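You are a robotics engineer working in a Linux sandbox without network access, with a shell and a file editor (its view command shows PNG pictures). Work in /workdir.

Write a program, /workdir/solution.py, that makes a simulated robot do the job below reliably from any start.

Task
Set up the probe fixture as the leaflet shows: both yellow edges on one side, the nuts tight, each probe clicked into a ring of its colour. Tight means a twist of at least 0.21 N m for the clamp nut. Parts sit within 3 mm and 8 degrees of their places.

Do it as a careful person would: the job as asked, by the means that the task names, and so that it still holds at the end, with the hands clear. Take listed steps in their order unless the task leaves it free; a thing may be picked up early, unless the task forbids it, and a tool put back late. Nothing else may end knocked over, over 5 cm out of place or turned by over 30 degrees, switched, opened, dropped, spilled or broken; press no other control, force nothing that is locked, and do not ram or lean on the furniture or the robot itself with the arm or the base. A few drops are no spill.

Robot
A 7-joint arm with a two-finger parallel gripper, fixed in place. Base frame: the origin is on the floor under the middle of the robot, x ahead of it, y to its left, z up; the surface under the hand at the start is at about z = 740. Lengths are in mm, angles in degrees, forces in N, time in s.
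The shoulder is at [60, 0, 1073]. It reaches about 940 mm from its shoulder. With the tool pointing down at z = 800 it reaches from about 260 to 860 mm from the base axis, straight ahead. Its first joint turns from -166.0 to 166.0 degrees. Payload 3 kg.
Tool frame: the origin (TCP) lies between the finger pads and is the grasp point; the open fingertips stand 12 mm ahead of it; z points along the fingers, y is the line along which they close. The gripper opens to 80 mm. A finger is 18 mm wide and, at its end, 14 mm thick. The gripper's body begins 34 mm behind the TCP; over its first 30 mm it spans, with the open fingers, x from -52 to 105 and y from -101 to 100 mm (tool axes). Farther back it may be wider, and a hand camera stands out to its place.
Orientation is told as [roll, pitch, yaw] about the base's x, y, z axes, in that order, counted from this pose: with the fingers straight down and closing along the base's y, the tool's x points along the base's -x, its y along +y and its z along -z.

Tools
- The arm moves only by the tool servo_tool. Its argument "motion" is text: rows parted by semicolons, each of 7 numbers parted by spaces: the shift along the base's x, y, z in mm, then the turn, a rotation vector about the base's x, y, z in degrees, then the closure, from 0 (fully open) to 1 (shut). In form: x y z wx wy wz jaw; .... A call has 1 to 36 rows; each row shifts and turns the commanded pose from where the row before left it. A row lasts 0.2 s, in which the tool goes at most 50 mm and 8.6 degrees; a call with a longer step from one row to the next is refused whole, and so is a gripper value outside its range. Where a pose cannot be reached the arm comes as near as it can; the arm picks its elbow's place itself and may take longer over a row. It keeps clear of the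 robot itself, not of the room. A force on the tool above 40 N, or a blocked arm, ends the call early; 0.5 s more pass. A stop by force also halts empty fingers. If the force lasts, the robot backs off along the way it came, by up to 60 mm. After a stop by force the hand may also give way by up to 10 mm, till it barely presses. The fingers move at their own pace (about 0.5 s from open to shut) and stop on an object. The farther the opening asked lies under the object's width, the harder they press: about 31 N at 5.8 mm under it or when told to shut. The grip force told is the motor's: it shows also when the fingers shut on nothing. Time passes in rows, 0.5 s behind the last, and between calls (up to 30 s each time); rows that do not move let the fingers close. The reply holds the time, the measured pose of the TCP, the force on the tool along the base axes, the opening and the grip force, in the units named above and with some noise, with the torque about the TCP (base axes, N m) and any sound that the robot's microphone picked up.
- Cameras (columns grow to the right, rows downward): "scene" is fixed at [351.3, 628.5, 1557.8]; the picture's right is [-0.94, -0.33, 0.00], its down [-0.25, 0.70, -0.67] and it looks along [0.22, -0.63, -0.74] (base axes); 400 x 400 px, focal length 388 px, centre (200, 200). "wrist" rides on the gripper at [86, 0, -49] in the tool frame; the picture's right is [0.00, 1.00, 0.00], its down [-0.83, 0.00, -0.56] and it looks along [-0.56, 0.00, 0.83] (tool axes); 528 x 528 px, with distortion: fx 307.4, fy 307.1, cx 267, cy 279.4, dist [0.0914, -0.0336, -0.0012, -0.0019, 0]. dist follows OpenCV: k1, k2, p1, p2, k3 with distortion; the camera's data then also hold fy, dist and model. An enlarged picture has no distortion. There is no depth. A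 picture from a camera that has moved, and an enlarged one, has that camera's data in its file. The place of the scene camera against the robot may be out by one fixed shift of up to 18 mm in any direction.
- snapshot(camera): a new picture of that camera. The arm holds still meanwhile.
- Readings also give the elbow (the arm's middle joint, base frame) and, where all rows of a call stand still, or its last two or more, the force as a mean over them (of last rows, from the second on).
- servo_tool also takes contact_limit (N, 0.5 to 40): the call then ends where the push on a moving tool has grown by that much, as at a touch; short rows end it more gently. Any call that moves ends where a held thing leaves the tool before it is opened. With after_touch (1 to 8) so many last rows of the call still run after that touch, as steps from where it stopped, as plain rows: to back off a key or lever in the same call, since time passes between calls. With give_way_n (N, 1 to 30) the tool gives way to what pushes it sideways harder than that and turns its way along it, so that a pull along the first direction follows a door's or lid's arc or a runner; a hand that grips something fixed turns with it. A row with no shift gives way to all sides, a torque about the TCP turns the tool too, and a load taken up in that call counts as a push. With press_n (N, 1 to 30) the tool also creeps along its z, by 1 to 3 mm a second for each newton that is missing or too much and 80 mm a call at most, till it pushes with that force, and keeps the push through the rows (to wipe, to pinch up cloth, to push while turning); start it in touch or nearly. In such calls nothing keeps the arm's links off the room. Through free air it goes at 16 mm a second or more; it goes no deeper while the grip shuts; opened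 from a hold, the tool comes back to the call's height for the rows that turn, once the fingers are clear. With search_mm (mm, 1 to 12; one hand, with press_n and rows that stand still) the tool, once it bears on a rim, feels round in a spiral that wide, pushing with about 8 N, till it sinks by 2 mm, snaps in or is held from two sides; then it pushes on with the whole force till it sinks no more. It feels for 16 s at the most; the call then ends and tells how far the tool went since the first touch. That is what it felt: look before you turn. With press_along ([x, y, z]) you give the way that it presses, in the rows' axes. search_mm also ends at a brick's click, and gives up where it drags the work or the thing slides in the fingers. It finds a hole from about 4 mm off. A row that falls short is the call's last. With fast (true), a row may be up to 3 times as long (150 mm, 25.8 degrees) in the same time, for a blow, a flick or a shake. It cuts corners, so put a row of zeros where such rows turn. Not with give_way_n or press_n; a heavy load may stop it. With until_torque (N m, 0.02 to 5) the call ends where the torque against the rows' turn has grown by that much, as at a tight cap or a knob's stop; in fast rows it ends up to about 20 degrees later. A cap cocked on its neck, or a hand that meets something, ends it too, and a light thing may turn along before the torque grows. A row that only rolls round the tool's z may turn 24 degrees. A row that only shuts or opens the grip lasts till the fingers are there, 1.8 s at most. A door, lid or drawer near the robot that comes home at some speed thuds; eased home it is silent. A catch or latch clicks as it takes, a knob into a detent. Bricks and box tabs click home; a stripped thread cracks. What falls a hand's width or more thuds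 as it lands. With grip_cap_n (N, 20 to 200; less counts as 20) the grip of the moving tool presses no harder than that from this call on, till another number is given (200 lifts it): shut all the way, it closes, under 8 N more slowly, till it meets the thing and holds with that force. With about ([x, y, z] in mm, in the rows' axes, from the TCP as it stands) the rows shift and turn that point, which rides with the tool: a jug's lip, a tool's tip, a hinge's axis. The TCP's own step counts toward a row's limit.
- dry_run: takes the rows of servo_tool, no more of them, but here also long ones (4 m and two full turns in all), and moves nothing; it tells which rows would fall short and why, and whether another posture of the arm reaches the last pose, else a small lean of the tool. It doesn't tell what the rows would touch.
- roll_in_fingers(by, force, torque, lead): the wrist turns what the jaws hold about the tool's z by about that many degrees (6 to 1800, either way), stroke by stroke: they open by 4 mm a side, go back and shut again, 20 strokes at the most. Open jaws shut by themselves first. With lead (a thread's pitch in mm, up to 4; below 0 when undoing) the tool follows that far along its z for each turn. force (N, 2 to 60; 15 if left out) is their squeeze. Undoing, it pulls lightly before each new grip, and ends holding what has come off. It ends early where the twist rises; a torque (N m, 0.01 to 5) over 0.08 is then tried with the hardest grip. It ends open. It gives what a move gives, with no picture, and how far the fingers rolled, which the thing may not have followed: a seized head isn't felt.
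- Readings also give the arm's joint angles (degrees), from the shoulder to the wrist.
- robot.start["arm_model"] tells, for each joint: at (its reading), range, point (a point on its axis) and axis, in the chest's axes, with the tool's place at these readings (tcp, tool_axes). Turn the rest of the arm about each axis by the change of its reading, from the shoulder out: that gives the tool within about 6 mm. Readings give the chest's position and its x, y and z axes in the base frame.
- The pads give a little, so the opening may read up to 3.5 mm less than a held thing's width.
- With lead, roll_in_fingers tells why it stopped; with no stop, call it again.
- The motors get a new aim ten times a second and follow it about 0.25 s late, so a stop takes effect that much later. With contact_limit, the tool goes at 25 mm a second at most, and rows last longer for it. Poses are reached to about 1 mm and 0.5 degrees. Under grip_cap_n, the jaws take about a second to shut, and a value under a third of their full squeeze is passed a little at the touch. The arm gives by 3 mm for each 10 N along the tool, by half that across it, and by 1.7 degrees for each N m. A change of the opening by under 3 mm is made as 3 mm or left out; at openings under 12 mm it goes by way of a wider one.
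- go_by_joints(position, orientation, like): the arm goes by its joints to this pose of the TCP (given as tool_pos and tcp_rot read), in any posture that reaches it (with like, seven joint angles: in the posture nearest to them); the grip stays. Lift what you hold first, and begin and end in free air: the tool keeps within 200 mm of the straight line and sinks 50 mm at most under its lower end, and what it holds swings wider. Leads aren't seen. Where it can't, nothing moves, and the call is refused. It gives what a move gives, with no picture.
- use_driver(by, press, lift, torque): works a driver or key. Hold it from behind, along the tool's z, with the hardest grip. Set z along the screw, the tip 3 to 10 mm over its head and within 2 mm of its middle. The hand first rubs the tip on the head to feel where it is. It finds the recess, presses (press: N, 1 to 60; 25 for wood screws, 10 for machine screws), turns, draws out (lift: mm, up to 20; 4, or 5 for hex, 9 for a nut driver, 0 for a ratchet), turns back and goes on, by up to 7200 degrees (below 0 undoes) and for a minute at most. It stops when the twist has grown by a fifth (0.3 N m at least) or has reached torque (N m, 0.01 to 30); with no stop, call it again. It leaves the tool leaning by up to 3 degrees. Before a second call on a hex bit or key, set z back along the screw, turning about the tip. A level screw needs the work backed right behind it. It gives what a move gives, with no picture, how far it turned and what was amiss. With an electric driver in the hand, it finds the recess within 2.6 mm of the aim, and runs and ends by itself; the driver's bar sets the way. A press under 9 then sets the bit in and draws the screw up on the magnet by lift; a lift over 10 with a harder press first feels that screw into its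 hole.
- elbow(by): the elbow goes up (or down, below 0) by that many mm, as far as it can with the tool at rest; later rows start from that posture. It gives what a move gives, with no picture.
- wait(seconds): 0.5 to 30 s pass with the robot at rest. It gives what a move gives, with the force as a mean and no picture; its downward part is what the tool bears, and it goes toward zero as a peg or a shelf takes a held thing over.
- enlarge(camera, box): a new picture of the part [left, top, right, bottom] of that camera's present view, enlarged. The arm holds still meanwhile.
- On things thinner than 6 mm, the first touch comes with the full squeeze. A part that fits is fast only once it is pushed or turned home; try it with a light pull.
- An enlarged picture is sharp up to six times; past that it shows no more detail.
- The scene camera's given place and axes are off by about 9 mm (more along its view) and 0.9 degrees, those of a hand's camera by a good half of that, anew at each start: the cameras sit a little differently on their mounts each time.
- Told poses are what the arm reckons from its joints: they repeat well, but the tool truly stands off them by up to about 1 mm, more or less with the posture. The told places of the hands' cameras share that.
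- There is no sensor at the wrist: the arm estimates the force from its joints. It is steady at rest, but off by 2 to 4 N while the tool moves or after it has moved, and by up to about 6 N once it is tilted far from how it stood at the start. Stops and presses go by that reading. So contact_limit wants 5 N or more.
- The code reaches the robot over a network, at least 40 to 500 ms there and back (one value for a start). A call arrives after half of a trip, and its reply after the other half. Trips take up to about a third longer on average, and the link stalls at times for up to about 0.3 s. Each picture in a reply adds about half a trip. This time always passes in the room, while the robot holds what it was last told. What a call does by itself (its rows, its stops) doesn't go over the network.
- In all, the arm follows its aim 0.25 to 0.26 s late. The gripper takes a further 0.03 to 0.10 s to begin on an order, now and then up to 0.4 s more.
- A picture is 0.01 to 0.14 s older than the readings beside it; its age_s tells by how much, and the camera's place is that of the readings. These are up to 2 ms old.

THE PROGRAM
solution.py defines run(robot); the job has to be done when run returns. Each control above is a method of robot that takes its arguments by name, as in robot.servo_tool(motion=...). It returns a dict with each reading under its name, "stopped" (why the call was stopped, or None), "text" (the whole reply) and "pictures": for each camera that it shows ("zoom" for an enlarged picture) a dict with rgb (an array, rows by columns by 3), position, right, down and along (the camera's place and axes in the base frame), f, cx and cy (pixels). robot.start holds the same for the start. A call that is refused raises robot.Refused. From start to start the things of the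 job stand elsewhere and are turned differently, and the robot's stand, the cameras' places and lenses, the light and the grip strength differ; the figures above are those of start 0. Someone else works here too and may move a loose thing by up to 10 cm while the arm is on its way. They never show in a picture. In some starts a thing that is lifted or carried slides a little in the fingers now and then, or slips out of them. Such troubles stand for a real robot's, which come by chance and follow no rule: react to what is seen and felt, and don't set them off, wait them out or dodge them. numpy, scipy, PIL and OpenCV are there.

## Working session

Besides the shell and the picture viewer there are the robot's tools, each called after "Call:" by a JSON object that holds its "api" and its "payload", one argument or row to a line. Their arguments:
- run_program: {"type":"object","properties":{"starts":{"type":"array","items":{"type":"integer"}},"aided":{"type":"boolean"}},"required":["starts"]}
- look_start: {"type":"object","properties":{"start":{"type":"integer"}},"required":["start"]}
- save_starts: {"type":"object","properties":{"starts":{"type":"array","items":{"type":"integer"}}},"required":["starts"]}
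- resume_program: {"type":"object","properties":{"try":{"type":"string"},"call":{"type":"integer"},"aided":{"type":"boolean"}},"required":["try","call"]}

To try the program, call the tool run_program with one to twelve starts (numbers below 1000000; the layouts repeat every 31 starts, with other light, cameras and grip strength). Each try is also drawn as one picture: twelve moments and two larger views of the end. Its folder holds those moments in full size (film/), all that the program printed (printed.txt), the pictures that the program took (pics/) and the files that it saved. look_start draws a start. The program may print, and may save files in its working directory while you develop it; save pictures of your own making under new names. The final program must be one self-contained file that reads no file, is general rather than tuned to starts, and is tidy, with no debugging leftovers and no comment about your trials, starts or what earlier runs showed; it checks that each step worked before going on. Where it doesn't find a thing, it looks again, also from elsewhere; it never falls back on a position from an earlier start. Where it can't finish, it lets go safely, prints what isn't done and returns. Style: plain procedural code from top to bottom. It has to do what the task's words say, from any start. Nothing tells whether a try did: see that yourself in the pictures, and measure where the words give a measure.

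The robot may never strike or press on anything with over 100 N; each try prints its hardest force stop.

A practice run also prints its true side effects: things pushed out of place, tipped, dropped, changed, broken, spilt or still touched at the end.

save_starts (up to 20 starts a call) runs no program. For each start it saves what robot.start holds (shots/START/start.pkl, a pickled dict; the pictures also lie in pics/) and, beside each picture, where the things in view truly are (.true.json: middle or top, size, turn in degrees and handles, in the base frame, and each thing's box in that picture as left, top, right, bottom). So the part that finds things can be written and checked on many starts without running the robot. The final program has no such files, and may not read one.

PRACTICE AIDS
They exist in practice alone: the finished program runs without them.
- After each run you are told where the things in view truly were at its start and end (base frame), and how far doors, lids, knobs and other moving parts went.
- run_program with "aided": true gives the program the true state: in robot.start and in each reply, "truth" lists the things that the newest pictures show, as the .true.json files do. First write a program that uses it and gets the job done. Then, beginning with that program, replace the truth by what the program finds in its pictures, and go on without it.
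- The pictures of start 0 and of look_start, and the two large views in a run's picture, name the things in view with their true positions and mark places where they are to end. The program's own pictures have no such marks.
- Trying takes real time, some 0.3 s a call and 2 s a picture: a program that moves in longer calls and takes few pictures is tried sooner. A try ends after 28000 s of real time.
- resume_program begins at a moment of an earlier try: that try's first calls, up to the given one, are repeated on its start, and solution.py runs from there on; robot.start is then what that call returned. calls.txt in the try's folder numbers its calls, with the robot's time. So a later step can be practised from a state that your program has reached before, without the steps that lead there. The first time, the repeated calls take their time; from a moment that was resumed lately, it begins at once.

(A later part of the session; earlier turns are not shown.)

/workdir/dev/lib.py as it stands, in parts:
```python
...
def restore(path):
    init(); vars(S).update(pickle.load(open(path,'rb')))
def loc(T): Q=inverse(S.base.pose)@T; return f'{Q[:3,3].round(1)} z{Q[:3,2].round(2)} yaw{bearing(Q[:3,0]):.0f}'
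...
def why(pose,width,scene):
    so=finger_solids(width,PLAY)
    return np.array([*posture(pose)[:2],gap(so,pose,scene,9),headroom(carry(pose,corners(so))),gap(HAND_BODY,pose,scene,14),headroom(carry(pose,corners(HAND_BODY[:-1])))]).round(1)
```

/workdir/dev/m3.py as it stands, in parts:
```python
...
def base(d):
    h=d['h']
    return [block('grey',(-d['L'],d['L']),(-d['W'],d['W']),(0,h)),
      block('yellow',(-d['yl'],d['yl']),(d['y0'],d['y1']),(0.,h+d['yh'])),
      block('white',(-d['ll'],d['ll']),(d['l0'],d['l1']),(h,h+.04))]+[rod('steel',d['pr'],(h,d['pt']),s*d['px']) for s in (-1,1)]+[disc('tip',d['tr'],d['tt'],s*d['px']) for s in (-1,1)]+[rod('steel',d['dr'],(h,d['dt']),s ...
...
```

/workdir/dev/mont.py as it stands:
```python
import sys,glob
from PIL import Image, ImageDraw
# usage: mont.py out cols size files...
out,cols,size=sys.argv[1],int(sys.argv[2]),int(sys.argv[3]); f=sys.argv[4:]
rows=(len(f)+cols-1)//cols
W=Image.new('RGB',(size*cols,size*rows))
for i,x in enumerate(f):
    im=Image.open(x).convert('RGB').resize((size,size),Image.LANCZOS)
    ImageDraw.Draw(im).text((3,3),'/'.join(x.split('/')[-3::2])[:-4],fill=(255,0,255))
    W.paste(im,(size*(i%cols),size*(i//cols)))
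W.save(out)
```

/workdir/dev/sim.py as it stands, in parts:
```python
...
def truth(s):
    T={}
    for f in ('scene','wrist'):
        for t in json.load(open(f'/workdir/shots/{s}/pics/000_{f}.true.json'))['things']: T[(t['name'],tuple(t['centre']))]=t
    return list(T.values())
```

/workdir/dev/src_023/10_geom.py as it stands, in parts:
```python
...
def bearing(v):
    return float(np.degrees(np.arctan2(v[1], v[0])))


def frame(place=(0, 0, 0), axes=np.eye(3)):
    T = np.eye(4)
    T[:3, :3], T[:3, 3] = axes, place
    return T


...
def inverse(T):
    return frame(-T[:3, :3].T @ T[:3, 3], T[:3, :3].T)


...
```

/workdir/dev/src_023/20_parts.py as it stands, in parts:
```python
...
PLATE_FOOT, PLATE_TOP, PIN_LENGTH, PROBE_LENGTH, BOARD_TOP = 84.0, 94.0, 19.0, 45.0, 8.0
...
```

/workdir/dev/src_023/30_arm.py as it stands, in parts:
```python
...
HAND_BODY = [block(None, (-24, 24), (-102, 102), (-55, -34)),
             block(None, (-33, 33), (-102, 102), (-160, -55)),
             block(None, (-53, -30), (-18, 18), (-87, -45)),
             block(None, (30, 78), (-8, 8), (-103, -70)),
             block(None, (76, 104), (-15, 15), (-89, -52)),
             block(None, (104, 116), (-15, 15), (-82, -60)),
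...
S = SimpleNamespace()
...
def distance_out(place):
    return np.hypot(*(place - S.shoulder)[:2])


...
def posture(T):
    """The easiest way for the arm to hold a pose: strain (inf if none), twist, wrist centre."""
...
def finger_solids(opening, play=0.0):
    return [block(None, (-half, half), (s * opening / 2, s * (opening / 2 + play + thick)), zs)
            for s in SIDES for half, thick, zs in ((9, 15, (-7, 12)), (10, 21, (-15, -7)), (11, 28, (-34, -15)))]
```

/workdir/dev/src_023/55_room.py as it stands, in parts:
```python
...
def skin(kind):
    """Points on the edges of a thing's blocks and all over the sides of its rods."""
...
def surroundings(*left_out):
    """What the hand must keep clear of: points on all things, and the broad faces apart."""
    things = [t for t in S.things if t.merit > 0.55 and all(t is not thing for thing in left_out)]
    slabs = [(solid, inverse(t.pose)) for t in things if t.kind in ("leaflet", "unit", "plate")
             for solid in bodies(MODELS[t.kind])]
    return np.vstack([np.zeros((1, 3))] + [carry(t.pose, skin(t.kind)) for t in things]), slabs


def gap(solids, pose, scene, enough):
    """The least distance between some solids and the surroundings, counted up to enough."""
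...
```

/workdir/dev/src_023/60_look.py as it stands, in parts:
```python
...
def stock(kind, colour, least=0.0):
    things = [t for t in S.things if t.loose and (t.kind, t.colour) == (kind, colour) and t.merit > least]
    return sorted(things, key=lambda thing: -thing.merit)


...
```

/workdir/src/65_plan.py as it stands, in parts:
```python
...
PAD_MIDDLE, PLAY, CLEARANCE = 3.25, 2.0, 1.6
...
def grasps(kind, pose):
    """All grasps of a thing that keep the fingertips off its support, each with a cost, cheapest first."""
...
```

```bash
cd /workdir && tail -n 32 dev/log.py; echo ------; cat dev/t19.py; echo ------; cat dev/sim.py | head -70; ls dev; ls shots | tr '\n' ' '; nproc
```

```text
def _ex(r,t):
    L('examine',t.kind,t.colour,r,round(t.merit,2),loc(t.pose))
    for v in DV.views[-2:]: overlay(v,allthings()+[(t.kind,t.pose)],'examine')
wrap('examine',_ex)
_pick=pick
def pick(thing,plan):
    L('pick',thing.kind,'cost',round(plan.cost,2),'w',plan.width,'spare',round(plan.spare,1),'hand',loc(plan.hand),'-> ',loc(plan.goal@inverse(plan.source)@plan.hand))
    return _pick(thing,plan)
wrap('pick',lambda r,*a:L(' picked w',S.reading['gripper_width'],'F',S.reading['contact_force'],S.reading['finger_force']))
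wrap('settle',lambda r,g:L(' settle',(hand()[:3,3]-g[:3,3]).round(2),turn_between(g,hand()).round(2)))
wrap('sink',lambda r,a,e:L(' sink',r,'left',round(hand()[2,3]-a[2,3],1),'off',(hand()[:2,3]-a[:2,3]).round(2)))
wrap('insert',lambda r,g,*a:L(' inserted, left',round((hand()@S.grip)[2,3]-g[2,3],2)))
wrap('confirm',lambda r,t,s:L(' confirmed',t.kind,loc(t.pose),'cpu',round(time.process_time()),'real',round(time.time()-DV.t0),'t',S.reading['t']))
for n in ('travel','fetch','mount','locate','line_up','put_down','look','screw_on','plug','set_down','get_bearings','recover','hover'): wrap(n,lambda *a,**k:None)
def dump(name='state.pkl'):
    pickle.dump({k:v for k,v in vars(S).items() if k not in('robot','signatures')},open(name,'wb'))
def dump_views():
    pickle.dump(dict(views=[{**vars(v),'image':v.raw,'raw':None} for v in DV.views],D=S.mount_error),open('views.pkl','wb'))

_attempt=attempt
def attempt(step,*a):
    r=_attempt(step,*a); dump(f's{DV.n:04d}.pkl'); L('== done',a[0] if a and isinstance(a[0],str) else 'nut' if a else 'bearings'); return r
def resume(robot,path):
    import os
    vars(S).update(pickle.load(open(path,'rb'))); S.robot=Spy(robot); S.signatures={}; S.reading=robot.start; S.opening=globals().get('OPENING',S.opening)
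    DV.n=int(os.path.basename(path)[1:5])

_run=run
def run(robot):
    try: _run(Spy(robot)); L('END')
    except Exception: L(traceback.format_exc()); print(traceback.format_exc()[-600:])
    dump('end.pkl'); dump_views()
------
exec(open('/workdir/dev/lib.py').read())
restore('runs/023_start21/end.pkl'); B=S.base.pose; S.failed_grasps=[]
j=stock('probe','brown')[0]
seat=B@frame((-33,-18,75))
G=[(up / 8, shifted(pose, Z * up)) for pose in either_way("probe", seat) for up in (0, 4, 7)]
print(loc(j.pose),show(best_move(j,j.pose,G)))
spot=free_spot(j); print(spot,carry(inverse(B),spot))
for yaw in range(0,360,30):
    rest=laid_down('probe',spot,X,yaw)
    t=time.time(); p=best_move(j,rest,G); print(yaw,show(p),round(time.time()-t,1))
    p=best_move(j,j.pose,[(0,q) for q in either_way('probe',rest)]); print('   ',show(p))
------
# offline layout from truth
exec(open('/workdir/dev/lib.py').read())
def truth(s):
    T={}
    for f in ('scene','wrist'):
        for t in json.load(open(f'/workdir/shots/{s}/pics/000_{f}.true.json'))['things']: T[(t['name'],tuple(t['centre']))]=t
    return list(T.values())
D0.pkl
bench.py
build.py
cols.pkl
data1.py
data2.py
det.pkl
e1.py
e2.py
e3.py
e4.py
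ed.py
lib.py
log.py
m1.py
m2.py
m3.py
m4.py
main1.py
main2.py
meas.py
mini.py
mont.py
r1.py
r2.py
r3.py
r4.py
r5.py
r6.py
refine.py
sim.py
src_021
src_023
t1.py
t10.py
t11.py
t12.py
t13.py
t14.py
t15.py
t16.py
t17.py
t18.py
t19.py
t2.py
t20.py
t3.py
t4.py
t5.py
t6.py
t7.py
t8.py
t9.py
0 1 10 11 12 13 14 15 16 17 18 19 2 20 21 22 23 24 25 26 27 28 29 3 30 4 5 6 7 8 9 2
```

```bash
cd /workdir && cat > dev/t21.py <<'E'
exec(open('/workdir/dev/lib.py').read())
for s in (0,21,7,1,4,12):
    restore(f'runs/024_start{s}/end.pkl'); B=S.base.pose
    print('start',s,'base',B[:3,3].round(),round(bearing(B[:3,0])))
    for t in S.things:
        if t.loose or 'board' in t.kind: print('  ',t.kind,t.colour,round(t.merit,2),loc(t.pose), round(distance_out(t.pose[:3,3])))
E
python dev/t21.py; for s in 0 21 7 1 4 12; do ls runs/024_start$s/*examine.jpg | tail -2; done
```

```text
start 0 base [621. -24. 739.] -90
   probe board None 1.0 [310.3  38.5   0. ] z[0. 0. 1.] yaw-0 687
   probe brown 0.61 [308.  -32.6  13.9] z[-0.84  0.54  0.  ] yaw-122 624
   tube None 0.72 [140.3 214.8  15.1] z[ 0.99  0.07 -0.16] yaw4 793
   nest board None 1.0 [-317.6   52.8   -0. ] z[0. 0. 1.] yaw3 680
   probe blue 0.85 [261.2 -76.9  14.2] z[ 0.11  0.99 -0.01] yaw129 562
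start 21 base [621.  74. 738.] -90
   probe board None 1.0 [309.5  37.4   0. ] z[0. 0. 1.] yaw-1 644
   probe red 0.73 [327.4   2.3  15.1] z[ 0.74 -0.67 -0.01] yaw43 619
   probe blue 0.61 [350.5  -3.4  14.5] z[ 0.59  0.81 -0.  ] yaw-36 624
   nest board None 1.0 [-310.7   41.6    0. ] z[0. 0. 1.] yaw-1 713
start 7 base [621. -26. 740.] -90
   probe board None 1.0 [311.6  40.9   0. ] z[0. 0. 1.] yaw0 689
   probe brown 0.84 [398.   53.8  13.8] z[ 0.32 -0.95 -0.  ] yaw-56 745
   probe black 0.69 [ 167.8 -114.6    3. ] z[ 0.28 -0.95  0.11] yaw103 485
   probe red 0.9 [343.2 -99.5  13.1] z[-0.14  0.99  0.01] yaw6 589
   probe blue 0.8 [318.7   0.   13.8] z[ 0.86 -0.5  -0.01] yaw52 657
   nest board None 1.0 [-309.4   39.3    0. ] z[0. 0. 1.] yaw0 665
   probe grey 0.61 [315.  -70.2  13.4] z[0.3  0.95 0.  ] yaw177 596
start 1 base [617. -76. 738.] -90
   probe board None 1.0 [313.   40.7   0. ] z[0. 0. 1.] yaw-0 713
   nut None 0.8 [329.8 176.6   7.3] z[ 0.04 -0.08  1.  ] yaw90 838
   nut None 0.77 [222.1 118.6   8.6] z[ 0.07 -0.    1.  ] yaw90 738
   probe blue 0.76 [427.6  24.2  13.3] z[-0.57  0.82  0.03] yaw-43 768
   probe brown 0.74 [383.6 -22.3  10.3] z[-0.99  0.09  0.09] yaw-23 705
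   probe grey 0.69 [371.   44.9  12.8] z[-0.46 -0.89  0.06] yaw62 749
   probe black 0.69 [422.  170.   15.9] z[-0.56 -0.83 -0.07] yaw-135 881
   probe grey 0.66 [287.5 -68.1  13.1] z[-0.98 -0.18  0.04] yaw10 609
   probe brown 0.6 [331.9 -99.1  11.6] z[0.24 0.97 0.03] yaw-127 613
   nest board None 1.0 [-307.9   42.1    0. ] z[0. 0. 1.] yaw-0 643
   plate None 0.64 [-308.   137.    22.3] z[ 0.   -0.01  1.  ] yaw0 732
   probe red 0.72 [285.6 -35.8  17. ] z[-0.94 -0.35 -0.03] yaw-160 634
   probe black 0.66 [249.4   7.3  15.4] z[ 0.43 -0.9  -0.04] yaw-73 651
   tube None 0.61 [34.  46.1 -5.1] z[ 1.   -0.01 -0.07] yaw-86 613
start 4 base [420. 525. 739.] -45
   probe board None 1.0 [328.8  34.8   0. ] z[0. 0. 1.] yaw2 695
   nut None 0.89 [347.4 171.2   8.2] z[ 0.1  -0.15  0.98] yaw45 830
   nut None 0.84 [237.8 120.1   9.3] z[ 0.06 -0.01  1.  ] yaw45 756
   probe brown 0.81 [358.1 -59.8  12.1] z[ 0.85 -0.53  0.03] yaw164 616
   probe brown 0.74 [310.3  35.4   9.5] z[-0.86  0.49  0.12] yaw-44 690
   probe black 0.74 [432.7  53.5  12.1] z[-0.97  0.25  0.01] yaw-57 750
   probe blue 0.73 [364.9  58.9  10.3] z[-0.73 -0.68  0.08] yaw-4 729
   probe red 0.72 [372.2  -7.8   9.6] z[-0.94 -0.31  0.14] yaw18 670
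   probe grey 0.63 [312.6   3.3  14.4] z[-0.76 -0.65  0.01] yaw50 660
   probe grey 0.61 [340.3 -82.2  13.1] z[-0.07  1.   -0.  ] yaw72 589
   nest board None 1.0 [-318.1   35.7    0. ] z[0. 0. 1.] yaw2 791
   probe black 0.7 [107.3 -81.5   8.3] z[ 0.97 -0.22 -0.09] yaw-6 545
   plate None 0.61 [-319.7  135.3   20.3] z[-0. -0.  1.] yaw2 877
start 12 base [420. 527. 740.] -45
   probe board None 1.0 [310.   38.7   0. ] z[0. 0. 1.] yaw-0 692
   nut None 0.92 [440.4  95.4   2.3] z[-0.05 -0.02  1.  ] yaw45 790
   probe blue 0.73 [370.6 -45.3  10.3] z[-0.74 -0.66  0.07] yaw31 634
   probe brown 0.72 [313.9  21.7  11.4] z[-0.61  0.79  0.04] yaw-108 677
   probe grey 0.72 [299.5   4.5  11.4] z[-0.08 -0.99  0.09] yaw85 656
   probe grey 0.7 [363.5  -6.4  18.5] z[ 0.44  0.89 -0.09] yaw64 667
   probe brown 0.65 [374.7 -35.8  12.9] z[ 0.16 -0.99 -0.02] yaw-151 644
   probe black 0.62 [258.5  71.5  13.6] z[-0.87 -0.49 -0.05] yaw162 712
   probe red 0.61 [358.4  -9.5  15.2] z[ 0.99 -0.16  0.01] yaw175 662
   nest board None 1.0 [-319.2   38.7    0. ] z[0. 0. 1.] yaw3 797
   probe black 0.67 [ 137.7 -211.     6.7] z[ 0.91  0.4  -0.08] yaw-14 416
   nut None 0.78 [178.3 167.9  15. ] z[-0.98  0.11 -0.17] yaw170 797
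   plate None 0.61 [-324.6  134.4   19.7] z[ 0. -0.  1.] yaw3 881
runs/024_start0/o696_examine.jpg
runs/024_start0/o699_examine.jpg
runs/024_start21/o733_examine.jpg
runs/024_start21/o736_examine.jpg
runs/024_start7/o566_examine.jpg
runs/024_start7/o569_examine.jpg
runs/024_start1/o317_examine.jpg
runs/024_start1/o320_examine.jpg
runs/024_start4/o393_examine.jpg
runs/024_start4/o396_examine.jpg
runs/024_start12/o300_examine.jpg
runs/024_start12/o303_examine.jpg
```

```bash
cd /workdir && python dev/mont.py /tmp/m.png 3 520 $(for s in 0 21 7 1 4 12; do ls runs/024_start$s/*examine.jpg | tail -1; done)
```

```text
(no output)
```

View /tmp/m.png

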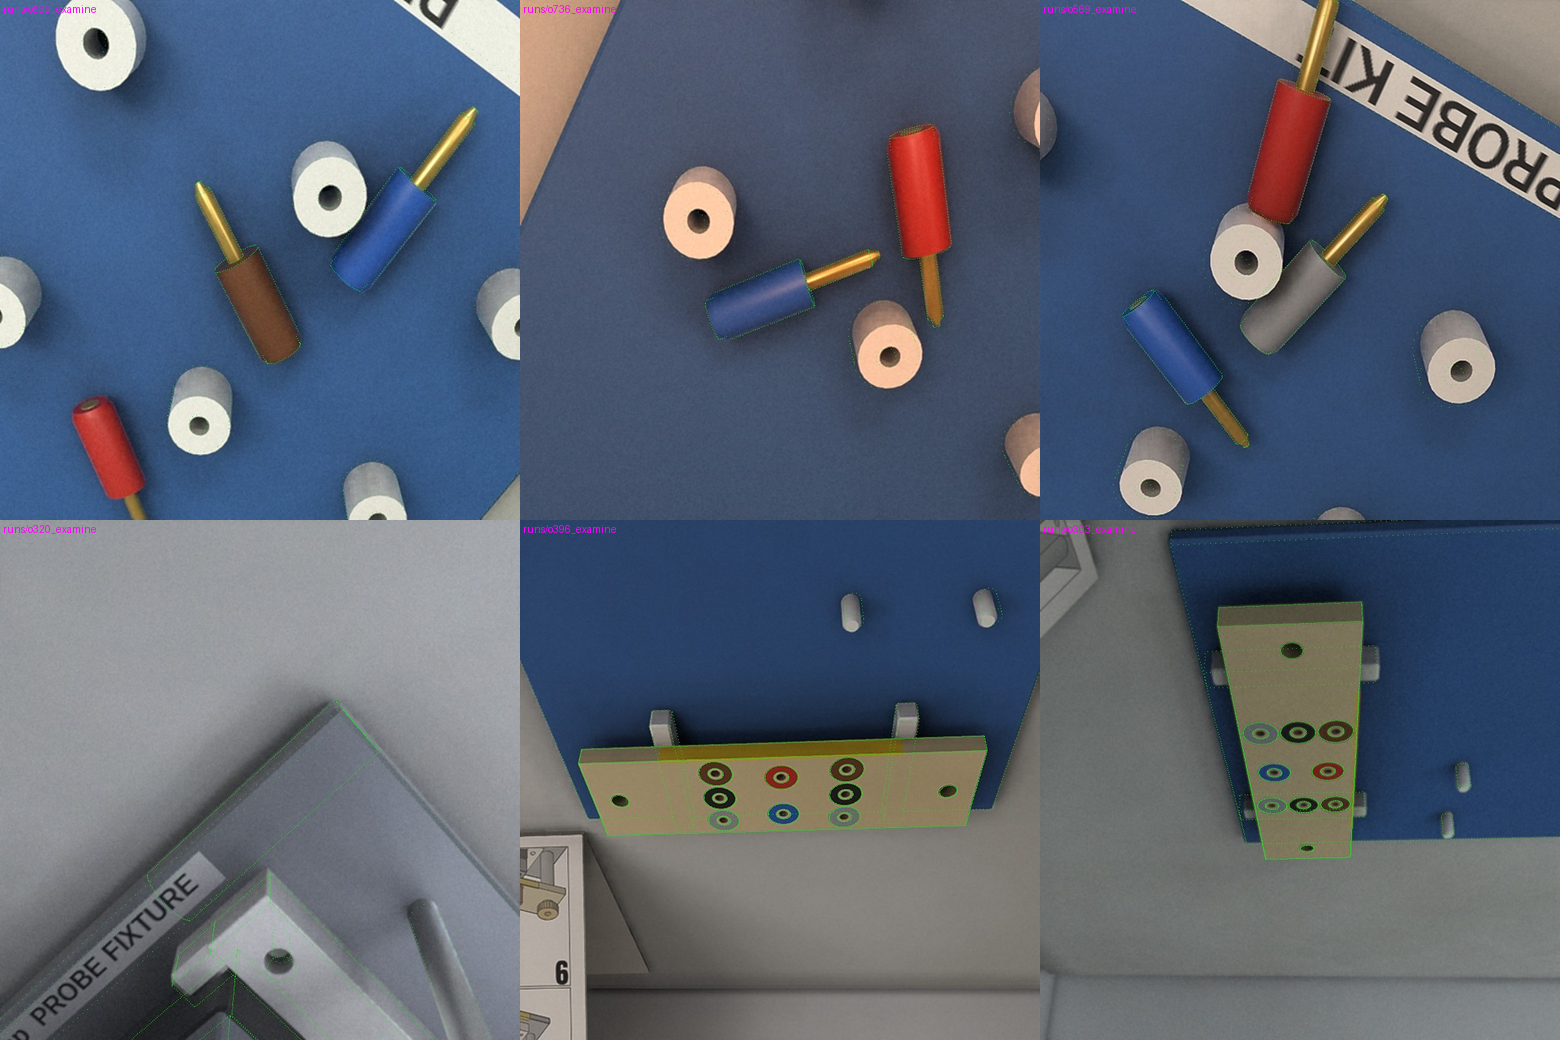

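```bash
cd /workdir && f(){ echo "== $1"; awk -F'[][]' -v a=$2 -v b=$3 '$2>=a && $2<=b' runs/024_start$1/log.txt | cut -c1-330; }; f 4 358 396; f 12 255 290; f 21 195 232
```

```text
== 4
[358]  fit follow_fixture base 0.79 d [-0.54  0.13 -0.02] w [ 0.   0.  -0.1]
[364] examine plate None True 0.82 [-321.9  130.6   21. ] z[-0. -0.  1.] yaw2.2
[364] pick plate cost 7.04 w 56.8 spare 9 hand [-231.2  133.6   31.2] z[-0.26  0.16 -0.95] yaw4.9 ->  [90.8 -0.5 94.1] z[-0.26  0.17 -0.95] yaw2.7
[367]  fit pick plate 1.0 d [ 1.32 -0.66 -0.1 ] w [-0.  0.  0.]
[370]  settle [ 0.02 -0.51 -0.14] [-0.39  0.16  0.27]
[371]    servo_tool {'contact_limit': 8} z 772.1 F [-0.1, -0.8, 1.4] w 69.0 
[373]  picked w 57.5 F [0.8, -1.3, -0.2] 0.0
[375]    servo_tool {} z 813.6 F [0.6, -0.9, 1.3] w 0.0 stopped in row 1: the held thing left the tool; the commanded pose is now the measured one
[375] TROUBLE in travel the arm did not get to its pose hand [-229.4  135.4   73.7] z[-0.27  0.16 -0.95] yaw4.8 [54.5, 72.9, 27.2, 49.2, -18.6, 47.3, -67.3]
[380] survey [-320.  133.    0.] 160 plate nut:89 nut:84 brown:81 brown:74 black:74 blue:73 red:72 grey:63 grey:61 black:70 plate:82
[386] examine plate None True 0.83 [-319.9  134.9   20.6] z[0. 0. 1.] yaw2.5
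[390]  fit follow_fixture base 0.84 d [ 0.11  0.03 -0.09] w [0.  0.  0.1]
[396] examine plate None True 0.81 [-319.7  135.3   20.3] z[-0. -0.  1.] yaw2.4
[396] TROUBLE in fetch the hand cannot get at the plate hand [-319.8  -38.8  260.3] z[ 0.    0.41 -0.91] yaw-90.3 [77.7, 28.1, 7.0, 95.7, -28.7, 40.4, 57.9]
== 12
[255]  fit follow_fixture base 0.76 d [0.51 0.36 0.07] w [0. 0. 0.]
[261] examine plate None True 0.75 [-325.1  134.    19.4] z[ 0.01 -0.01  1.  ] yaw3.3
[261] TROUBLE in fetch the hand cannot get at the plate hand [-120.2  134.4  234.4] z[-0.53 -0.01 -0.85] yaw0.5 [36.0, 56.6, 36.2, 59.5, 2.1, 63.3, -80.1]
[265]  fit follow_fixture base 0.8 d [-0.46 -0.16 -0.18] w [ 0.  0. -0.]
[271] examine plate None True 0.77 [-324.9  134.    19.9] z[ 0. -0.  1.] yaw3.4
[271] TROUBLE in fetch the hand cannot get at the plate hand [-323.5  -39.1  260.7] z[-0.    0.41 -0.91] yaw-89.8 [80.2, 28.3, 4.2, 95.2, -26.7, 40.0, 56.6]
[273] TROUBLE in travel the arm did not get to its pose hand [ -5.3   8.9 245.8] z[-0.01  0.06 -1.  ] yaw-78.9 [48.1, 20.3, 8.6, 105.1, -4.0, 51.1, 2.4]
[277]  fit follow_fixture base 0.78 d [0.28 0.1  0.09] w [0.  0.  0.1]
[283] examine plate None True 0.77 [-324.3  134.4   20.4] z[ 0.   -0.01  1.  ] yaw3.2
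[283] TROUBLE in fetch the hand cannot get at the plate hand [-120.4  134.2  233.9] z[-0.53 -0.   -0.84] yaw0.5 [36.0, 56.0, 35.5, 60.6, 3.2, 62.3, -80.6]
[287]  fit follow_fixture base 0.8 d [-0.19  0.05 -0.15] w [ 0.   0.  -0.1]
== 21
[198] examine plate None True 0.76 [-311.6  133.    20.2] z[-0.   -0.01  1.  ] yaw0.1
[198] pick plate cost 0.77 w 56 spare 9 hand [-310.8  133.    30.3] z[-0.26  0.01 -0.97] yaw0.2 ->  [ 0.8 -0.  94.1] z[-0.26 -0.   -0.97] yaw0.0
[201]  fit pick plate 0.98 d [-0.49 -0.15 -0.08] w [-0.1  0.2  0. ]
[202]  settle [-0.01 -0.14 -0.27] [ 0.13 -0.07  0.13]
[203]    servo_tool {'contact_limit': 8} z 768.8 F [0.8, 1.9, 1.6] w 67.9 
[205]  picked w 55.9 F [0.7, 1.3, -1.3] 34.1
[207]    servo_tool {} z 894.7 F [2.1, 0.8, 0.7] w 0.0 stopped in row 3: the held thing left the tool; the commanded pose is now the measured one
[207] TROUBLE in travel the arm did not get to its pose hand [-309.6  131.7  154.7] z[-0.25  0.   -0.97] yaw-0.2 [10.5, 56.4, 25.6, 64.8, -9.4, 55.3, -60.4]
[212] survey [-311.  132.    0.] 160 plate nut:83 nut:77 black:74 grey:71 grey:67 black:66 red:63 blue:63 brown:63 brown:63 plate:74
[218] examine plate None True 0.82 [-313.   131.    20.2] z[-0.   -0.01  1.  ] yaw7.1
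[222]  fit follow_fixture base 0.81 d [-0.07  0.67  0.14] w [0.  0.  0.2]
[228] examine plate None True 0.83 [-311.7  131.4   20.9] z[-0.  0.  1.] yaw6.9
[228] pick plate cost 1.04 w 56 spare 9 hand [-310.9  131.6   31. ] z[-0.26 -0.03 -0.97] yaw6.9 ->  [ 0.8  0.  94.1] z[-0.26 -0.   -0.97] yaw0.0
[231]  fit pick plate 0.96 d [ 0.29 -0.6  -0.21] w [-0.2  0.   0. ]
[232]  settle [-0.1  -0.01  0.22] [-0.12 -0.24  0.29]
```

```bash
cd /workdir && python - <<'E'
exec(open('/workdir/dev/sim.py').read())
for t in truth(7): print({k:v for k,v in t.items() if k!='box'})
E
```

```text
{'name': 'nest jaw', 'centre': [534.0, 334.0, 758.0], 'size': [34.0, 74.0, 20.0], 'yaw': 74.0, 'tilt': 0, 'foot_top_z': [748.0, 768.0]}
{'name': 'spacer tube', 'centre': [639.0, 451.0, 748.0], 'size': [18.0, 18.0, 70.0], 'yaw': -4.0, 'tilt': 90, 'foot_top_z': [737.0, 760.0]}
{'name': 'nest jaw', 'centre': [504.0, 242.0, 755.0], 'size': [34.0, 74.0, 20.0], 'yaw': 30.0, 'tilt': 10, 'foot_top_z': [740.0, 771.0]}
{'name': 'spacer tube', 'centre': [693.0, 204.0, 783.0], 'size': [18.0, 18.0, 70.0], 'yaw': 175.0, 'tilt': 0, 'foot_top_z': [748.0, 818.0]}
{'name': 'master unit', 'centre': [615.0, 213.0, 777.0], 'size': [88.0, 56.0, 58.0], 'yaw': -2.0, 'tilt': 0, 'foot_top_z': [748.0, 806.0]}
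{'name': 'probe plate', 'centre': [755.0, 285.0, 765.0], 'size': [200.0, 56.0, 10.0], 'yaw': -90.0, 'tilt': 0, 'foot_top_z': [760.0, 770.0]}
{'name': 'clamp nut', 'centre': [693.0, -272.0, 756.0], 'size': [28.0, 28.0, 17.0], 'yaw': -80.0, 'tilt': 0, 'foot_top_z': [748.0, 765.0]}
{'name': 'clamp nut', 'centre': [783.0, -353.0, 756.0], 'size': [28.0, 28.0, 17.0], 'yaw': -82.0, 'tilt': 0, 'foot_top_z': [748.0, 765.0]}
{'name': 'brown probe', 'centre': [610.0, -413.0, 754.0], 'size': [12.0, 12.0, 45.0], 'yaw': 51.0, 'tilt': 90, 'foot_top_z': [746.0, 761.0]}
{'name': 'black probe', 'centre': [481.0, -198.0, 746.0], 'size': [12.0, 12.0, 45.0], 'yaw': 12.0, 'tilt': 90, 'foot_top_z': [740.0, 752.0]}
{'name': 'grey probe', 'centre': [604.0, -301.0, 754.0], 'size': [12.0, 12.0, 45.0], 'yaw': -10.0, 'tilt': 90, 'foot_top_z': [746.0, 761.0]}
{'name': 'brown probe', 'centre': [650.0, -430.0, 754.0], 'size': [12.0, 12.0, 45.0], 'yaw': 109.0, 'tilt': 90, 'foot_top_z': [746.0, 761.0]}
{'name': 'grey probe', 'centre': [570.0, -346.0, 754.0], 'size': [12.0, 12.0, 45.0], 'yaw': 73.0, 'tilt': 90, 'foot_top_z': [746.0, 761.0]}
{'name': 'red probe', 'centre': [541.0, -365.0, 754.0], 'size': [12.0, 12.0, 45.0], 'yaw': 98.0, 'tilt': 90, 'foot_top_z': [746.0, 761.0]}
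{'name': 'blue probe', 'centre': [607.0, -363.0, 754.0], 'size': [12.0, 12.0, 45.0], 'yaw': -30.0, 'tilt': 90, 'foot_top_z': [746.0, 761.0]}
{'name': 'fixture base', 'centre': [620.0, -25.0, 794.0], 'size': [210.0, 110.0, 108.0], 'yaw': -90.0, 'tilt': 0, 'foot_top_z': [740.0, 848.0]}
```

```bash
cd /workdir && cat > dev/t22.py <<'E'
exec(open('/workdir/dev/lib.py').read())
restore('runs/024_start12/end.pkl'); B=S.base.pose; S.failed_grasps=[]
j=stock('plate',None)[0]
seat=B@frame(Z*PLATE_FOOT)
sc=surroundings(j)
G=grasps('plate',j.pose)
print(len(G))
n=0
for c,at,src,w in G:
    on=inverse(src)@at
    if np.isfinite(posture(at)[0]):
        print(round(c,1),on[:3,3].round(1),on[:3,2].round(2),why(at,w,sc),why(seat@on,w,sc),round(gap(HAND_BODY + finger_solids(w + 2 * PLAY), on, (skin('plate'),[]), 2),1)); n+=1
        if n>40: break
E
python dev/t22.py
```

```text
1690
5.3 [91.2 -0.5 12.6] [-0.38  0.16 -0.91] [  1.4 -91.    9.    1.6  14.   35.6] [  0.  -52.    9.   60.4  14.  100.8] 1.1
5.3 [91.2 -0.5 12.6] [-0.38  0.16 -0.91] [ 1.2 89.   9.   1.6 14.  35.6] [  0.  128.    9.   60.4  14.   94.1] 1.1
5.4 [77.  -0.4 13. ] [-0.61  0.14 -0.78] [  1.9 -88.    0.    1.6   9.7  18.3] [  0.  -37.    9.   60.4  14.   91.5] 1.0
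5.4 [77.  -0.4 13. ] [-0.61  0.14 -0.78] [ 1.8 92.   0.   1.6  9.7  6.6] [  0.  143.    9.   60.4  14.   63.8] 1.0
5.5 [46.2 -0.8 16.7] [-0.38  0.25 -0.89] [  1.6 -97.    1.3   1.6  14.   21. ] [  0.  -43.    8.5  60.3  14.   94. ] -0.4
5.5 [46.2 -0.8 16.7] [-0.38  0.25 -0.89] [ 1.3 83.   1.3  1.6 14.  21. ] [  0.  137.    8.5  60.3  14.   94. ] -0.4
5.6 [91.6 -0.5 13. ] [-0.5   0.15 -0.85] [  1.1 -82.    9.    1.6  12.3  31.2] [  0.  -43.    9.   60.4  14.   96.5] 1.0
5.6 [91.6 -0.5 13. ] [-0.5   0.15 -0.85] [ 1.1 98.   9.   1.6 12.3 22.4] [  0.  137.    9.   60.4  14.   79.5] 1.0
5.7 [60.8 -0.8 16.2] [-0.26  0.27 -0.93] [ 1.2 77.  -6.7  1.6 14.  24.6] [  0.  125.    9.   60.3  14.   97.7] -0.2
5.7 [60.8 -0.8 16.2] [-0.26  0.27 -0.93] [   1.6 -100.    -6.7    1.6   14.    24.6] [  0.  -55.    9.   60.3  14.   97.7] -0.2
5.7 [75.4 -0.9 15.5] [-0.13  0.27 -0.95] [   1.9 -106.     0.1    1.6   14.    27.6] [  0.  -70.    9.   60.4  14.  100.7] 0.1
5.7 [75.4 -0.9 15.5] [-0.13  0.27 -0.95] [ 1.2 71.   0.1  1.6 14.  27.6] [  0.  110.    9.   60.4  14.  100.7] 0.1
5.8 [46.6 -0.7 17.1] [-0.5   0.24 -0.83] [ 1.2 98.   1.3  1.6 14.  16.7] [  0.  143.    8.1  60.3  10.   89.7] -0.5
5.8 [46.6 -0.7 17.1] [-0.5   0.24 -0.83] [  1.2 -82.    1.3   1.6  14.   16.7] [  0.  -37.    8.1  60.3  10.   89.7] -0.5
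5.9 [92.  -0.4 13.1] [-0.61  0.14 -0.78] [  1.2 -76.    9.    1.6   8.9  26.3] [  0.  -37.    9.   60.4  14.   91.5] 1.0
5.9 [92.  -0.4 13.1] [-0.61  0.14 -0.78] [  1.2 104.    9.    1.6   8.9   6.6] [  0.  143.    9.   60.4  14.   63.8] 1.0
6.0 [61.2 -0.8 16.8] [-0.38  0.25 -0.89] [  1.1 -91.   -6.1   1.6  14.   21. ] [  0.  -43.    9.   60.3  14.   94.1] -0.4
6.0 [61.2 -0.8 16.8] [-0.38  0.25 -0.89] [ 1.  89.  -6.1  1.6 14.  21. ] [  0.  137.    9.   60.3  14.   94.1] -0.4
6.2 [75.8 -0.8 16.3] [-0.26  0.27 -0.93] [ 0.9 80.  -0.5  1.6 14.  24.6] [  0.  128.    9.   60.4  14.   97.8] -0.2
6.2 [75.8 -0.8 16.3] [-0.26  0.27 -0.93] [   1.2 -100.    -0.5    1.6   14.    24.6] [  0.  -52.    9.   60.4  14.   97.8] -0.2
6.2 [92.3 -0.4 12.9] [-0.71  0.12 -0.7 ] [  1.4 -70.    9.    1.6   5.3  21. ] [  0.  -34.    9.   60.4  14.   86.2] 1.0
6.2 [92.3 -0.4 12.9] [-0.71  0.12 -0.7 ] [  1.4 110.    9.    1.6   5.3  -9.8] [  0.  146.    9.   60.4  14.   47.3] 1.0
6.2 [90.4 -0.9 15.5] [-0.13  0.27 -0.95] [   1.5 -106.     9.     1.6   14.    27.6] [  0.  -70.    9.   60.4  14.  100.8] 0.0
6.2 [90.4 -0.9 15.5] [-0.13  0.27 -0.95] [ 0.9 71.   9.   1.6 14.  27.6] [  0.  110.    9.   60.4  14.  100.8] 0.0
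6.3 [61.6 -0.7 17.1] [-0.5   0.24 -0.83] [  1.  101.   -5.9   1.6  14.   16.7] [  0.  146.    9.   60.3  14.   83.2] -0.5
6.3 [61.6 -0.7 17.1] [-0.5   0.24 -0.83] [  1.  -79.   -5.9   1.6  14.   16.7] [  0.  -34.    9.   60.3  14.   89.8] -0.5
6.4 [46.9 -0.7 17.2] [-0.61  0.22 -0.76] [  1.2 -73.    1.1   1.6  14.   11.9] [  0.  -31.    7.2  60.3   5.1  85. ] -0.6
6.4 [46.9 -0.7 17.2] [-0.61  0.22 -0.76] [  1.2 107.    1.1   1.6  14.    9.9] [  0.  149.    7.2  60.3   5.1  74.9] -0.6
6.5 [76.2 -0.8 16.9] [-0.38  0.25 -0.89] [  0.8 -88.   -1.1   1.6  14.   21. ] [  0.  -43.    9.   60.4  14.   94.1] -0.4
6.5 [76.2 -0.8 16.9] [-0.38  0.25 -0.89] [ 0.7 92.  -1.1  1.6 14.  21. ] [  0.  137.    9.   60.4  14.   94.1] -0.4
6.6 [47.3 -0.6 17. ] [-0.71  0.19 -0.68] [  1.6 -70.    0.7   1.6  14.    6.7] [  0.1 -25.    6.6  60.2   0.2  79.7] -0.6
6.6 [47.3 -0.6 17. ] [-0.71  0.19 -0.68] [  1.6 110.    0.7   1.6  14.   -6.1] [  0.1 155.    6.6  60.2   0.2  58.8] -0.6
6.7 [90.8 -0.8 16.3] [-0.26  0.27 -0.93] [ 0.7 83.   9.   1.6 14.  32.6] [  0.  128.    9.   60.4  14.   97.8] -0.2
6.7 [90.8 -0.8 16.3] [-0.26  0.27 -0.93] [  1.  -97.    9.    1.6  14.   32.6] [  0.  -52.    9.   60.4  14.   97.8] -0.2
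6.8 [76.6 -0.7 17.2] [-0.5   0.24 -0.83] [  0.8 101.   -0.8   1.6  14.   16.7] [  0.  146.    9.   60.4  14.   82.4] -0.5
6.8 [76.6 -0.7 17.2] [-0.5   0.24 -0.83] [  0.8 -79.   -0.8   1.6  14.   16.7] [  0.  -34.    9.   60.4  14.   89.9] -0.5
6.9 [61.9 -0.7 17.2] [-0.61  0.22 -0.76] [  1.  -70.   -5.9   1.6  14.   11.9] [  0.1 -31.    9.   60.3  11.8  85. ] -0.6
6.9 [61.9 -0.7 17.2] [-0.61  0.22 -0.76] [  1.  110.   -5.9   1.6  14.    9.9] [  0.1 149.    9.   60.3  11.8  67. ] -0.6
7.0 [91.2 -0.8 16.9] [-0.38  0.25 -0.89] [  0.6 -85.    9.    1.6  14.   29. ] [  0.  -40.    9.   60.4  14.   94.2] -0.4
7.0 [91.2 -0.8 16.9] [-0.38  0.25 -0.89] [ 0.5 92.   9.   1.6 14.  29. ] [  0.  140.    9.   60.4  14.   94.2] -0.4
7.1 [62.3 -0.6 17.1] [-0.71  0.19 -0.68] [  1.2 -64.   -6.1   1.6  14.    6.7] [  0.1 -25.    9.   60.3   9.8  79.8] -0.6
```

```bash
cd /workdir && f(){ echo "== $1"; awk -F'[][]' -v a=$2 -v b=$3 '$2>=a && $2<=b' runs/024_start$1/log.txt | cut -c1-250; }; f 29 143 302
```

```text
== 29
[146] examine tube None True 0.59 [-280.9   42.6    8.4] z[0. 0. 1.] yaw-134.9
[146] pick tube cost 1.35 w 18 spare 9 hand [-280.8   42.6   75.6] z[-0. -0. -1.] yaw15.0 ->  [-86.   -0.   81.2] z[ 0.  0. -1.] yaw-30.0
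[149]  fit pick tube 0.99 d [ 0.04  0.13 -0.  ] w [0. 0. 0.]
[152]  settle [-0.24 -0.5  -0.26] [0.14 0.49 0.02]
[153]    servo_tool {'contact_limit': 8} z 814.9 F [1.4, 0.4, -0.5] w 29.7 
[155]  picked w 16.1 F [1.2, 1.8, -1.0] 42.4
[158]  fit measure_grip tube 0.76 d [0.34 0.02 0.24] w [-0.1  1.6  0. ]
[158]  guide base [ 0.03 -0.07  0.03] 0.7
[159]  settle [-0.21  0.21  0.59] [-0.24  0.22  0.03]
[160]    servo_tool {'contact_limit': 8} z 910.0 F [1.1, 1.1, -1.6] w 16.1 
[161]    servo_tool {'contact_limit': 8} z 903.4 F [1.0, 1.6, -0.5] w 16.1 stopped in row 5: the force on the tool changed by as much as was asked; the commanded pose now lies on the row's line, as far along as the tool got
[162]    servo_tool {'contact_limit': 8} z 823.4 F [1.1, 2.9, 1.1] w 16.1 stopped in row 25: the force on the tool changed by as much as was asked; the commanded pose now lies on the row's line, as far along as the tool got
[163]    servo_tool {'contact_limit': 8} z 823.4 F [1.3, 2.9, 0.1] w 16.1 stopped in row 2: the force on the tool changed by as much as was asked; the commanded pose now lies on the row's line, as far along as the tool got
[164]    servo_tool {'press_n': 8, 'search_mm': 2, 'press_along': [0, 0, -1]} z 823.5 F [0.8, 3.0, -1.9] w 16.1 mean force: [0.38, 1.93, 5.71] | the tool went since the first touch: [-0.6, -1.3, 0.0] | stopped in row 2: it sank and bears again, or is
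[164]  sink False left 2.8 off [-0.71 -0.39]
[168]  fit measure_grip tube 0.75 d [0.66 0.03 0.17] w [-0.1  1.6  0. ]
[168]  guide base [ 0.16 -0.02  0.03] 0.73
[172]  settle [-0.42  0.18  0.35] [ 0.33 -0.18  0.2 ]
[173]    servo_tool {'contact_limit': 8} z 917.6 F [1.2, 2.2, 0.3] w 16.1 stopped in row 7: the force on the tool changed by as much as was asked; the commanded pose now lies on the row's line, as far along as the tool got
[174]    servo_tool {'contact_limit': 8} z 917.6 F [1.8, 3.1, 0.6] w 16.1 stopped in row 5: the force on the tool changed by as much as was asked; the commanded pose now lies on the row's line, as far along as the tool got
[174]  sink False left 96.4 off [0.78 0.88]
[178]  settle [-0.72  0.18  0.05] [0.47 0.06 0.21]
[179]    servo_tool {'contact_limit': 8} z 917.4 F [-0.1, 1.8, -1.1] w 16.1 stopped in row 7: the force on the tool changed by as much as was asked; the commanded pose now lies on the row's line, as far along as the tool got
[180]    servo_tool {'contact_limit': 8} z 917.4 F [0.7, 1.4, -1.2] w 16.1 stopped in row 5: the force on the tool changed by as much as was asked; the commanded pose now lies on the row's line, as far along as the tool got
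[180]  sink False left 96.2 off [0.08 0.08]
[184]  settle [-0.17 -0.02 -0.25] [-0.11 -0.09  0.21]
[185]    servo_tool {'contact_limit': 8} z 917.5 F [1.0, 1.7, -0.9] w 16.1 stopped in row 6: the force on the tool changed by as much as was asked; the commanded pose now lies on the row's line, as far along as the tool got
[186]    servo_tool {'contact_limit': 8} z 917.5 F [1.4, 1.8, -1.1] w 16.1 stopped in row 5: the force on the tool changed by as much as was asked; the commanded pose now lies on the row's line, as far along as the tool got
[186]  sink False left 96.3 off [0.43 0.28]
[190]  settle [-0.77  0.58 -0.75] [-0.34  0.36  0.24]
[191]    servo_tool {'contact_limit': 8} z 917.4 F [2.3, 1.6, 0.4] w 16.1 stopped in row 6: the force on the tool changed by as much as was asked; the commanded pose now lies on the row's line, as far along as the tool got
[192]    servo_tool {'contact_limit': 8} z 917.3 F [1.9, 1.7, -0.1] w 16.1 stopped in row 5: the force on the tool changed by as much as was asked; the commanded pose now lies on the row's line, as far along as the tool got
[192]  sink False left 96.1 off [-0.17 -0.02]
[193]  settle [-0.02  0.28  0.25] [ 0.11 -0.14  0.21]
[194]    servo_tool {'contact_limit': 8} z 917.4 F [0.8, 1.5, -1.8] w 16.1 stopped in row 7: the force on the tool changed by as much as was asked; the commanded pose now lies on the row's line, as far along as the tool got
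[195]    servo_tool {'contact_limit': 8} z 917.2 F [1.3, 1.2, -0.6] w 16.1 stopped in row 5: the force on the tool changed by as much as was asked; the commanded pose now lies on the row's line, as far along as the tool got
[195]  sink False left 96.0 off [0.78 0.18]
[199]  settle [ 0.13 -0.02 -0.15] [ 0.16 -0.33 -0.1 ]
[200]    servo_tool {'contact_limit': 8} z 911.4 F [2.7, 4.0, -1.2] w 16.1 
[201]    servo_tool {'contact_limit': 8} z 903.6 F [2.8, 2.1, 0.8] w 16.1 stopped in row 5: the force on the tool changed by as much as was asked; the commanded pose now lies on the row's line, as far along as the tool got
[202]    servo_tool {'contact_limit': 8} z 903.2 F [0.8, 2.5, -1.9] w 16.1 stopped in row 3: the force on the tool changed by as much as was asked; the commanded pose now lies on the row's line, as far along as the tool got
[203]    servo_tool {'press_n': 8, 'search_mm': 2, 'press_along': [0, 0, -1]} z 823.2 F [4.0, 5.7, 1.6] w 16.1 mean force: [3.66, 5.39, 0.72]
[204]    servo_tool {'contact_limit': 8} z 823.2 F [2.6, 3.8, 7.5] w 16.1 
[204]  sink True left 2.0 off [0.03 0.48]
[204]  inserted, left 1.98
[210]  fit follow_fixture base 0.78 d [-0.24  0.16 -0.03] w [ 0.   0.  -0.1]
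[210]  fit confirm tube 0.69 d [-0.47 -0.14  0.19] w [ 0.1  0.1 -0. ]
[210]  fit confirm tube 0.69 d [-0.36 -0.3  -3.31] w [ 0.3  0.2 -0. ]
[210]  fit confirm tube 0.5 d [-0.44 -0.17  0.23] w [-0.  -0.2 -0. ]
[210]  fit confirm tube 0.52 d [-0.43 -0.19 -0.78] w [ 0.   0.1 -0. ]
[210]  confirmed tube [-86.  -0.  14.] z[0. 0. 1.] yaw150.2 cpu 63 real 470 t 411.2
[210] == done tube
[216] examine tube None True 0.61 [-257.7   81.6    8.1] z[0. 0. 1.] yaw55.1
[216] pick tube cost 1.39 w 18 spare 9 hand [-257.4   81.2   75.3] z[-0.07  0.11 -0.99] yaw-59.9 ->  [86.  -0.4 81.2] z[-0.    0.13 -0.99] yaw-89.8
[219]  fit pick tube 1.0 d [ 0.01 -0.16 -0.02] w [ 0.  -0.1 -0. ]
[222]  settle [-0.21  0.32  0.33] [ 0.07 -0.17  0.22]
[223]    servo_tool {'contact_limit': 8} z 815.4 F [1.8, 2.1, -0.3] w 30.1 
[225]  picked w 16.8 F [0.3, 1.1, -2.1] 42.6
[228]  fit measure_grip tube 0.98 d [-0.52 -0.09  0.22] w [ 0.3 -0.2 -0. ]
[228]  guide base [0.16 0.17 0.16] 0.89
[232]  settle [ 0.05 -0.51 -0.2 ] [ 0.28 -0.2   0.14]
[233]    servo_tool {'contact_limit': 8} z 911.3 F [1.1, 2.6, -2.0] w 16.8 
[234]    servo_tool {'contact_limit': 8} z 821.4 F [1.1, 2.3, 1.6] w 16.4 
[234]  sink True left -0.0 off [-0.05  0.59]
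[234]  inserted, left 0.15
[240]  fit follow_fixture base 0.84 d [ 0.6  -0.51  0.1 ] w [0.  0.  0.1]
[240]  fit confirm tube 0.62 d [-0.61 -0.13  0.53] w [-0.1 -0.1  0. ]
[240]  fit confirm tube 0.63 d [-0.55 -0.27 -2.68] w [0.5 0.1 0. ]
[240]  fit confirm tube 0.45 d [-0.61 -0.2  -0.25] w [-0.  -0.2 -0. ]
[240]  fit confirm tube 0.45 d [-0.51 -0.14  0.49] w [-0.2  0.4  0. ]
[240]  confirmed tube [86.  0. 14.] z[0. 0. 1.] yaw90.0 cpu 68 real 513 t 465.5
[240] == done tube
[246] examine plate None True 0.82 [-283.5  141.8   20.6] z[ 0. -0.  1.] yaw-1.7
[246] pick plate cost 6.09 w 56.8 spare 9 hand [-193.1  138.5   30.7] z[-0.13  0.18 -0.98] yaw-0.3 ->  [90.4 -0.6 94.2] z[-0.13  0.17 -0.98] yaw1.3
[249]  fit pick plate 0.99 d [0.05 0.02 0.16] w [-0.1  0.1 -0. ]
[252]  settle [-0.17 -0.59  0.31] [ 0.18 -0.08 -0.  ]
[253]    servo_tool {'contact_limit': 8} z 770.0 F [1.6, 0.5, -0.7] w 68.6 
[255]  picked w 56.3 F [0.8, 0.8, -3.0] 43.2
[258]  fit measure_grip plate 0.98 d [-0.61  0.09  0.93] w [-0.1 -0.  -0.1]
[258]  guide base [-0.18  0.07 -0.21] 0.85
[260]  settle [ 0.26  0.04 -0.3 ] [ 0.25  0.   -0.25]
[261]    servo_tool {'contact_limit': 8} z 855.6 F [2.2, 2.9, 0.6] w 56.3 
[262]    servo_tool {'contact_limit': 8} z 844.7 F [2.0, 2.9, -0.5] w 56.3 stopped in row 6: the force on the tool changed by as much as was asked; the commanded pose now lies on the row's line, as far along as the tool got
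[263]    servo_tool {'contact_limit': 8} z 844.8 F [2.5, 2.4, -1.1] w 56.3 stopped in row 3: the force on the tool changed by as much as was asked; the commanded pose now lies on the row's line, as far along as the tool got
[264]    servo_tool {'press_n': 8, 'search_mm': 2, 'press_along': [0, 0, -1]} z 835.2 F [-0.3, 2.0, -1.7] w 56.3 mean force: [1.89, 1.86, 3.07] | the tool went since the first touch: [-0.3, -1.4, -9.5] | stopped in row 2: it sank and bears again, or 
[264]  sink True left 1.0 off [ 0.46 -0.86]
[264]  inserted, left 2.64
[270]  fit follow_fixture base 0.72 d [-0.47  0.48 -0.04] w [0.  0.  0.1]
[270]  fit confirm plate 0.5 d [-1.34 -1.36  1.37] w [-1.1 -1.7  1. ]
[270]  fit confirm plate 0.57 d [-1.14 -1.68  2.39] w [ 0.7 -0.6  1. ]
[270]  fit confirm plate 0.65 d [-1.05 -1.8   0.47] w [1.6 0.4 1. ]
[270]  fit confirm plate 0.67 d [-1.05 -1.81 -1.29] w [3.8 2.  1. ]
[270] TROUBLE in confirm the plate does not sit in its place hand [ 51.6   9.6 292.1] z[-0.17 -0.03 -0.98] yaw10.3 [39.1, 18.7, 10.5, 99.8, 7.4, 63.1, -99.8]
[274]  fit follow_fixture base 0.78 d [-0.21 -0.27 -0.14] w [0. 0. 0.]
[280] examine plate None True 0.82 [ 0.4 -2.1 97.6] z[ 0.14 -0.02  0.99] yaw1.2
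[280] pick plate cost 0.37 w 56 spare 9 hand [  1.8  -2.3 107.8] z[-0.14  0.02 -0.99] yaw1.2 ->  [ 0.   0.  94.2] z[-0.  0. -1.] yaw0.0
[283]  fit pick plate 0.99 d [ 0.5  -0.43 -0.16] w [-0.1 -0.2 -0.1]
[286]  settle [0.22 0.01 0.6 ] [-0.27  0.06 -0.41]
[287]    servo_tool {'contact_limit': 8} z 847.0 F [0.6, 2.5, -1.4] w 66.5 
[289]  picked w 55.6 F [0.5, 2.4, -4.6] 43.3
[292]  fit measure_grip plate 0.41 d [-0.15  0.04  0.26] w [-0.1  2.2 -0.1]
[292]  fit measure_grip plate 1.0 d [-0.18  0.03  3.72] w [-0.1 -0.1 -0. ]
[292]  guide base [0. 0. 0.] 0.0
[294]  settle [-0.28  0.22  0.04] [-0.09  0.07  0.15]
[295]    servo_tool {'contact_limit': 8} z 858.3 F [1.0, 1.3, -2.2] w 55.6 
[296]    servo_tool {'contact_limit': 8} z 837.7 F [0.0, 2.3, -0.9] w 55.6 stopped in row 7: the force on the tool changed by as much as was asked; the commanded pose now lies on the row's line, as far along as the tool got
[296]  sink True left -0.5 off [0.12 0.62]
[296]  inserted, left -0.46
[302]  fit follow_fixture base 0.77 d [0.13 0.38 0.04] w [0.  0.  0.1]
[302]  fit confirm plate 0.98 d [0.43 0.59 0.82] w [-0.1  0.1 -0.4]
[302]  fit confirm plate 0.98 d [ 0.47  0.55 -3.07] w [-0.1  0.1 -0.4]
[302]  fit confirm plate 0.54 d [ 0.91  0.12 -0.65] w [ 1.2  1.  -0.5]
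[302]  fit confirm plate 0.48 d [ 0.23  0.87 -2.63] w [ 1.   0.7 -0.5]
[302]  confirmed plate [ 0.  0. 84.] z[0. 0. 1.] yaw0.0 cpu 104 real 648 t 591.4
[302] == done plate
```

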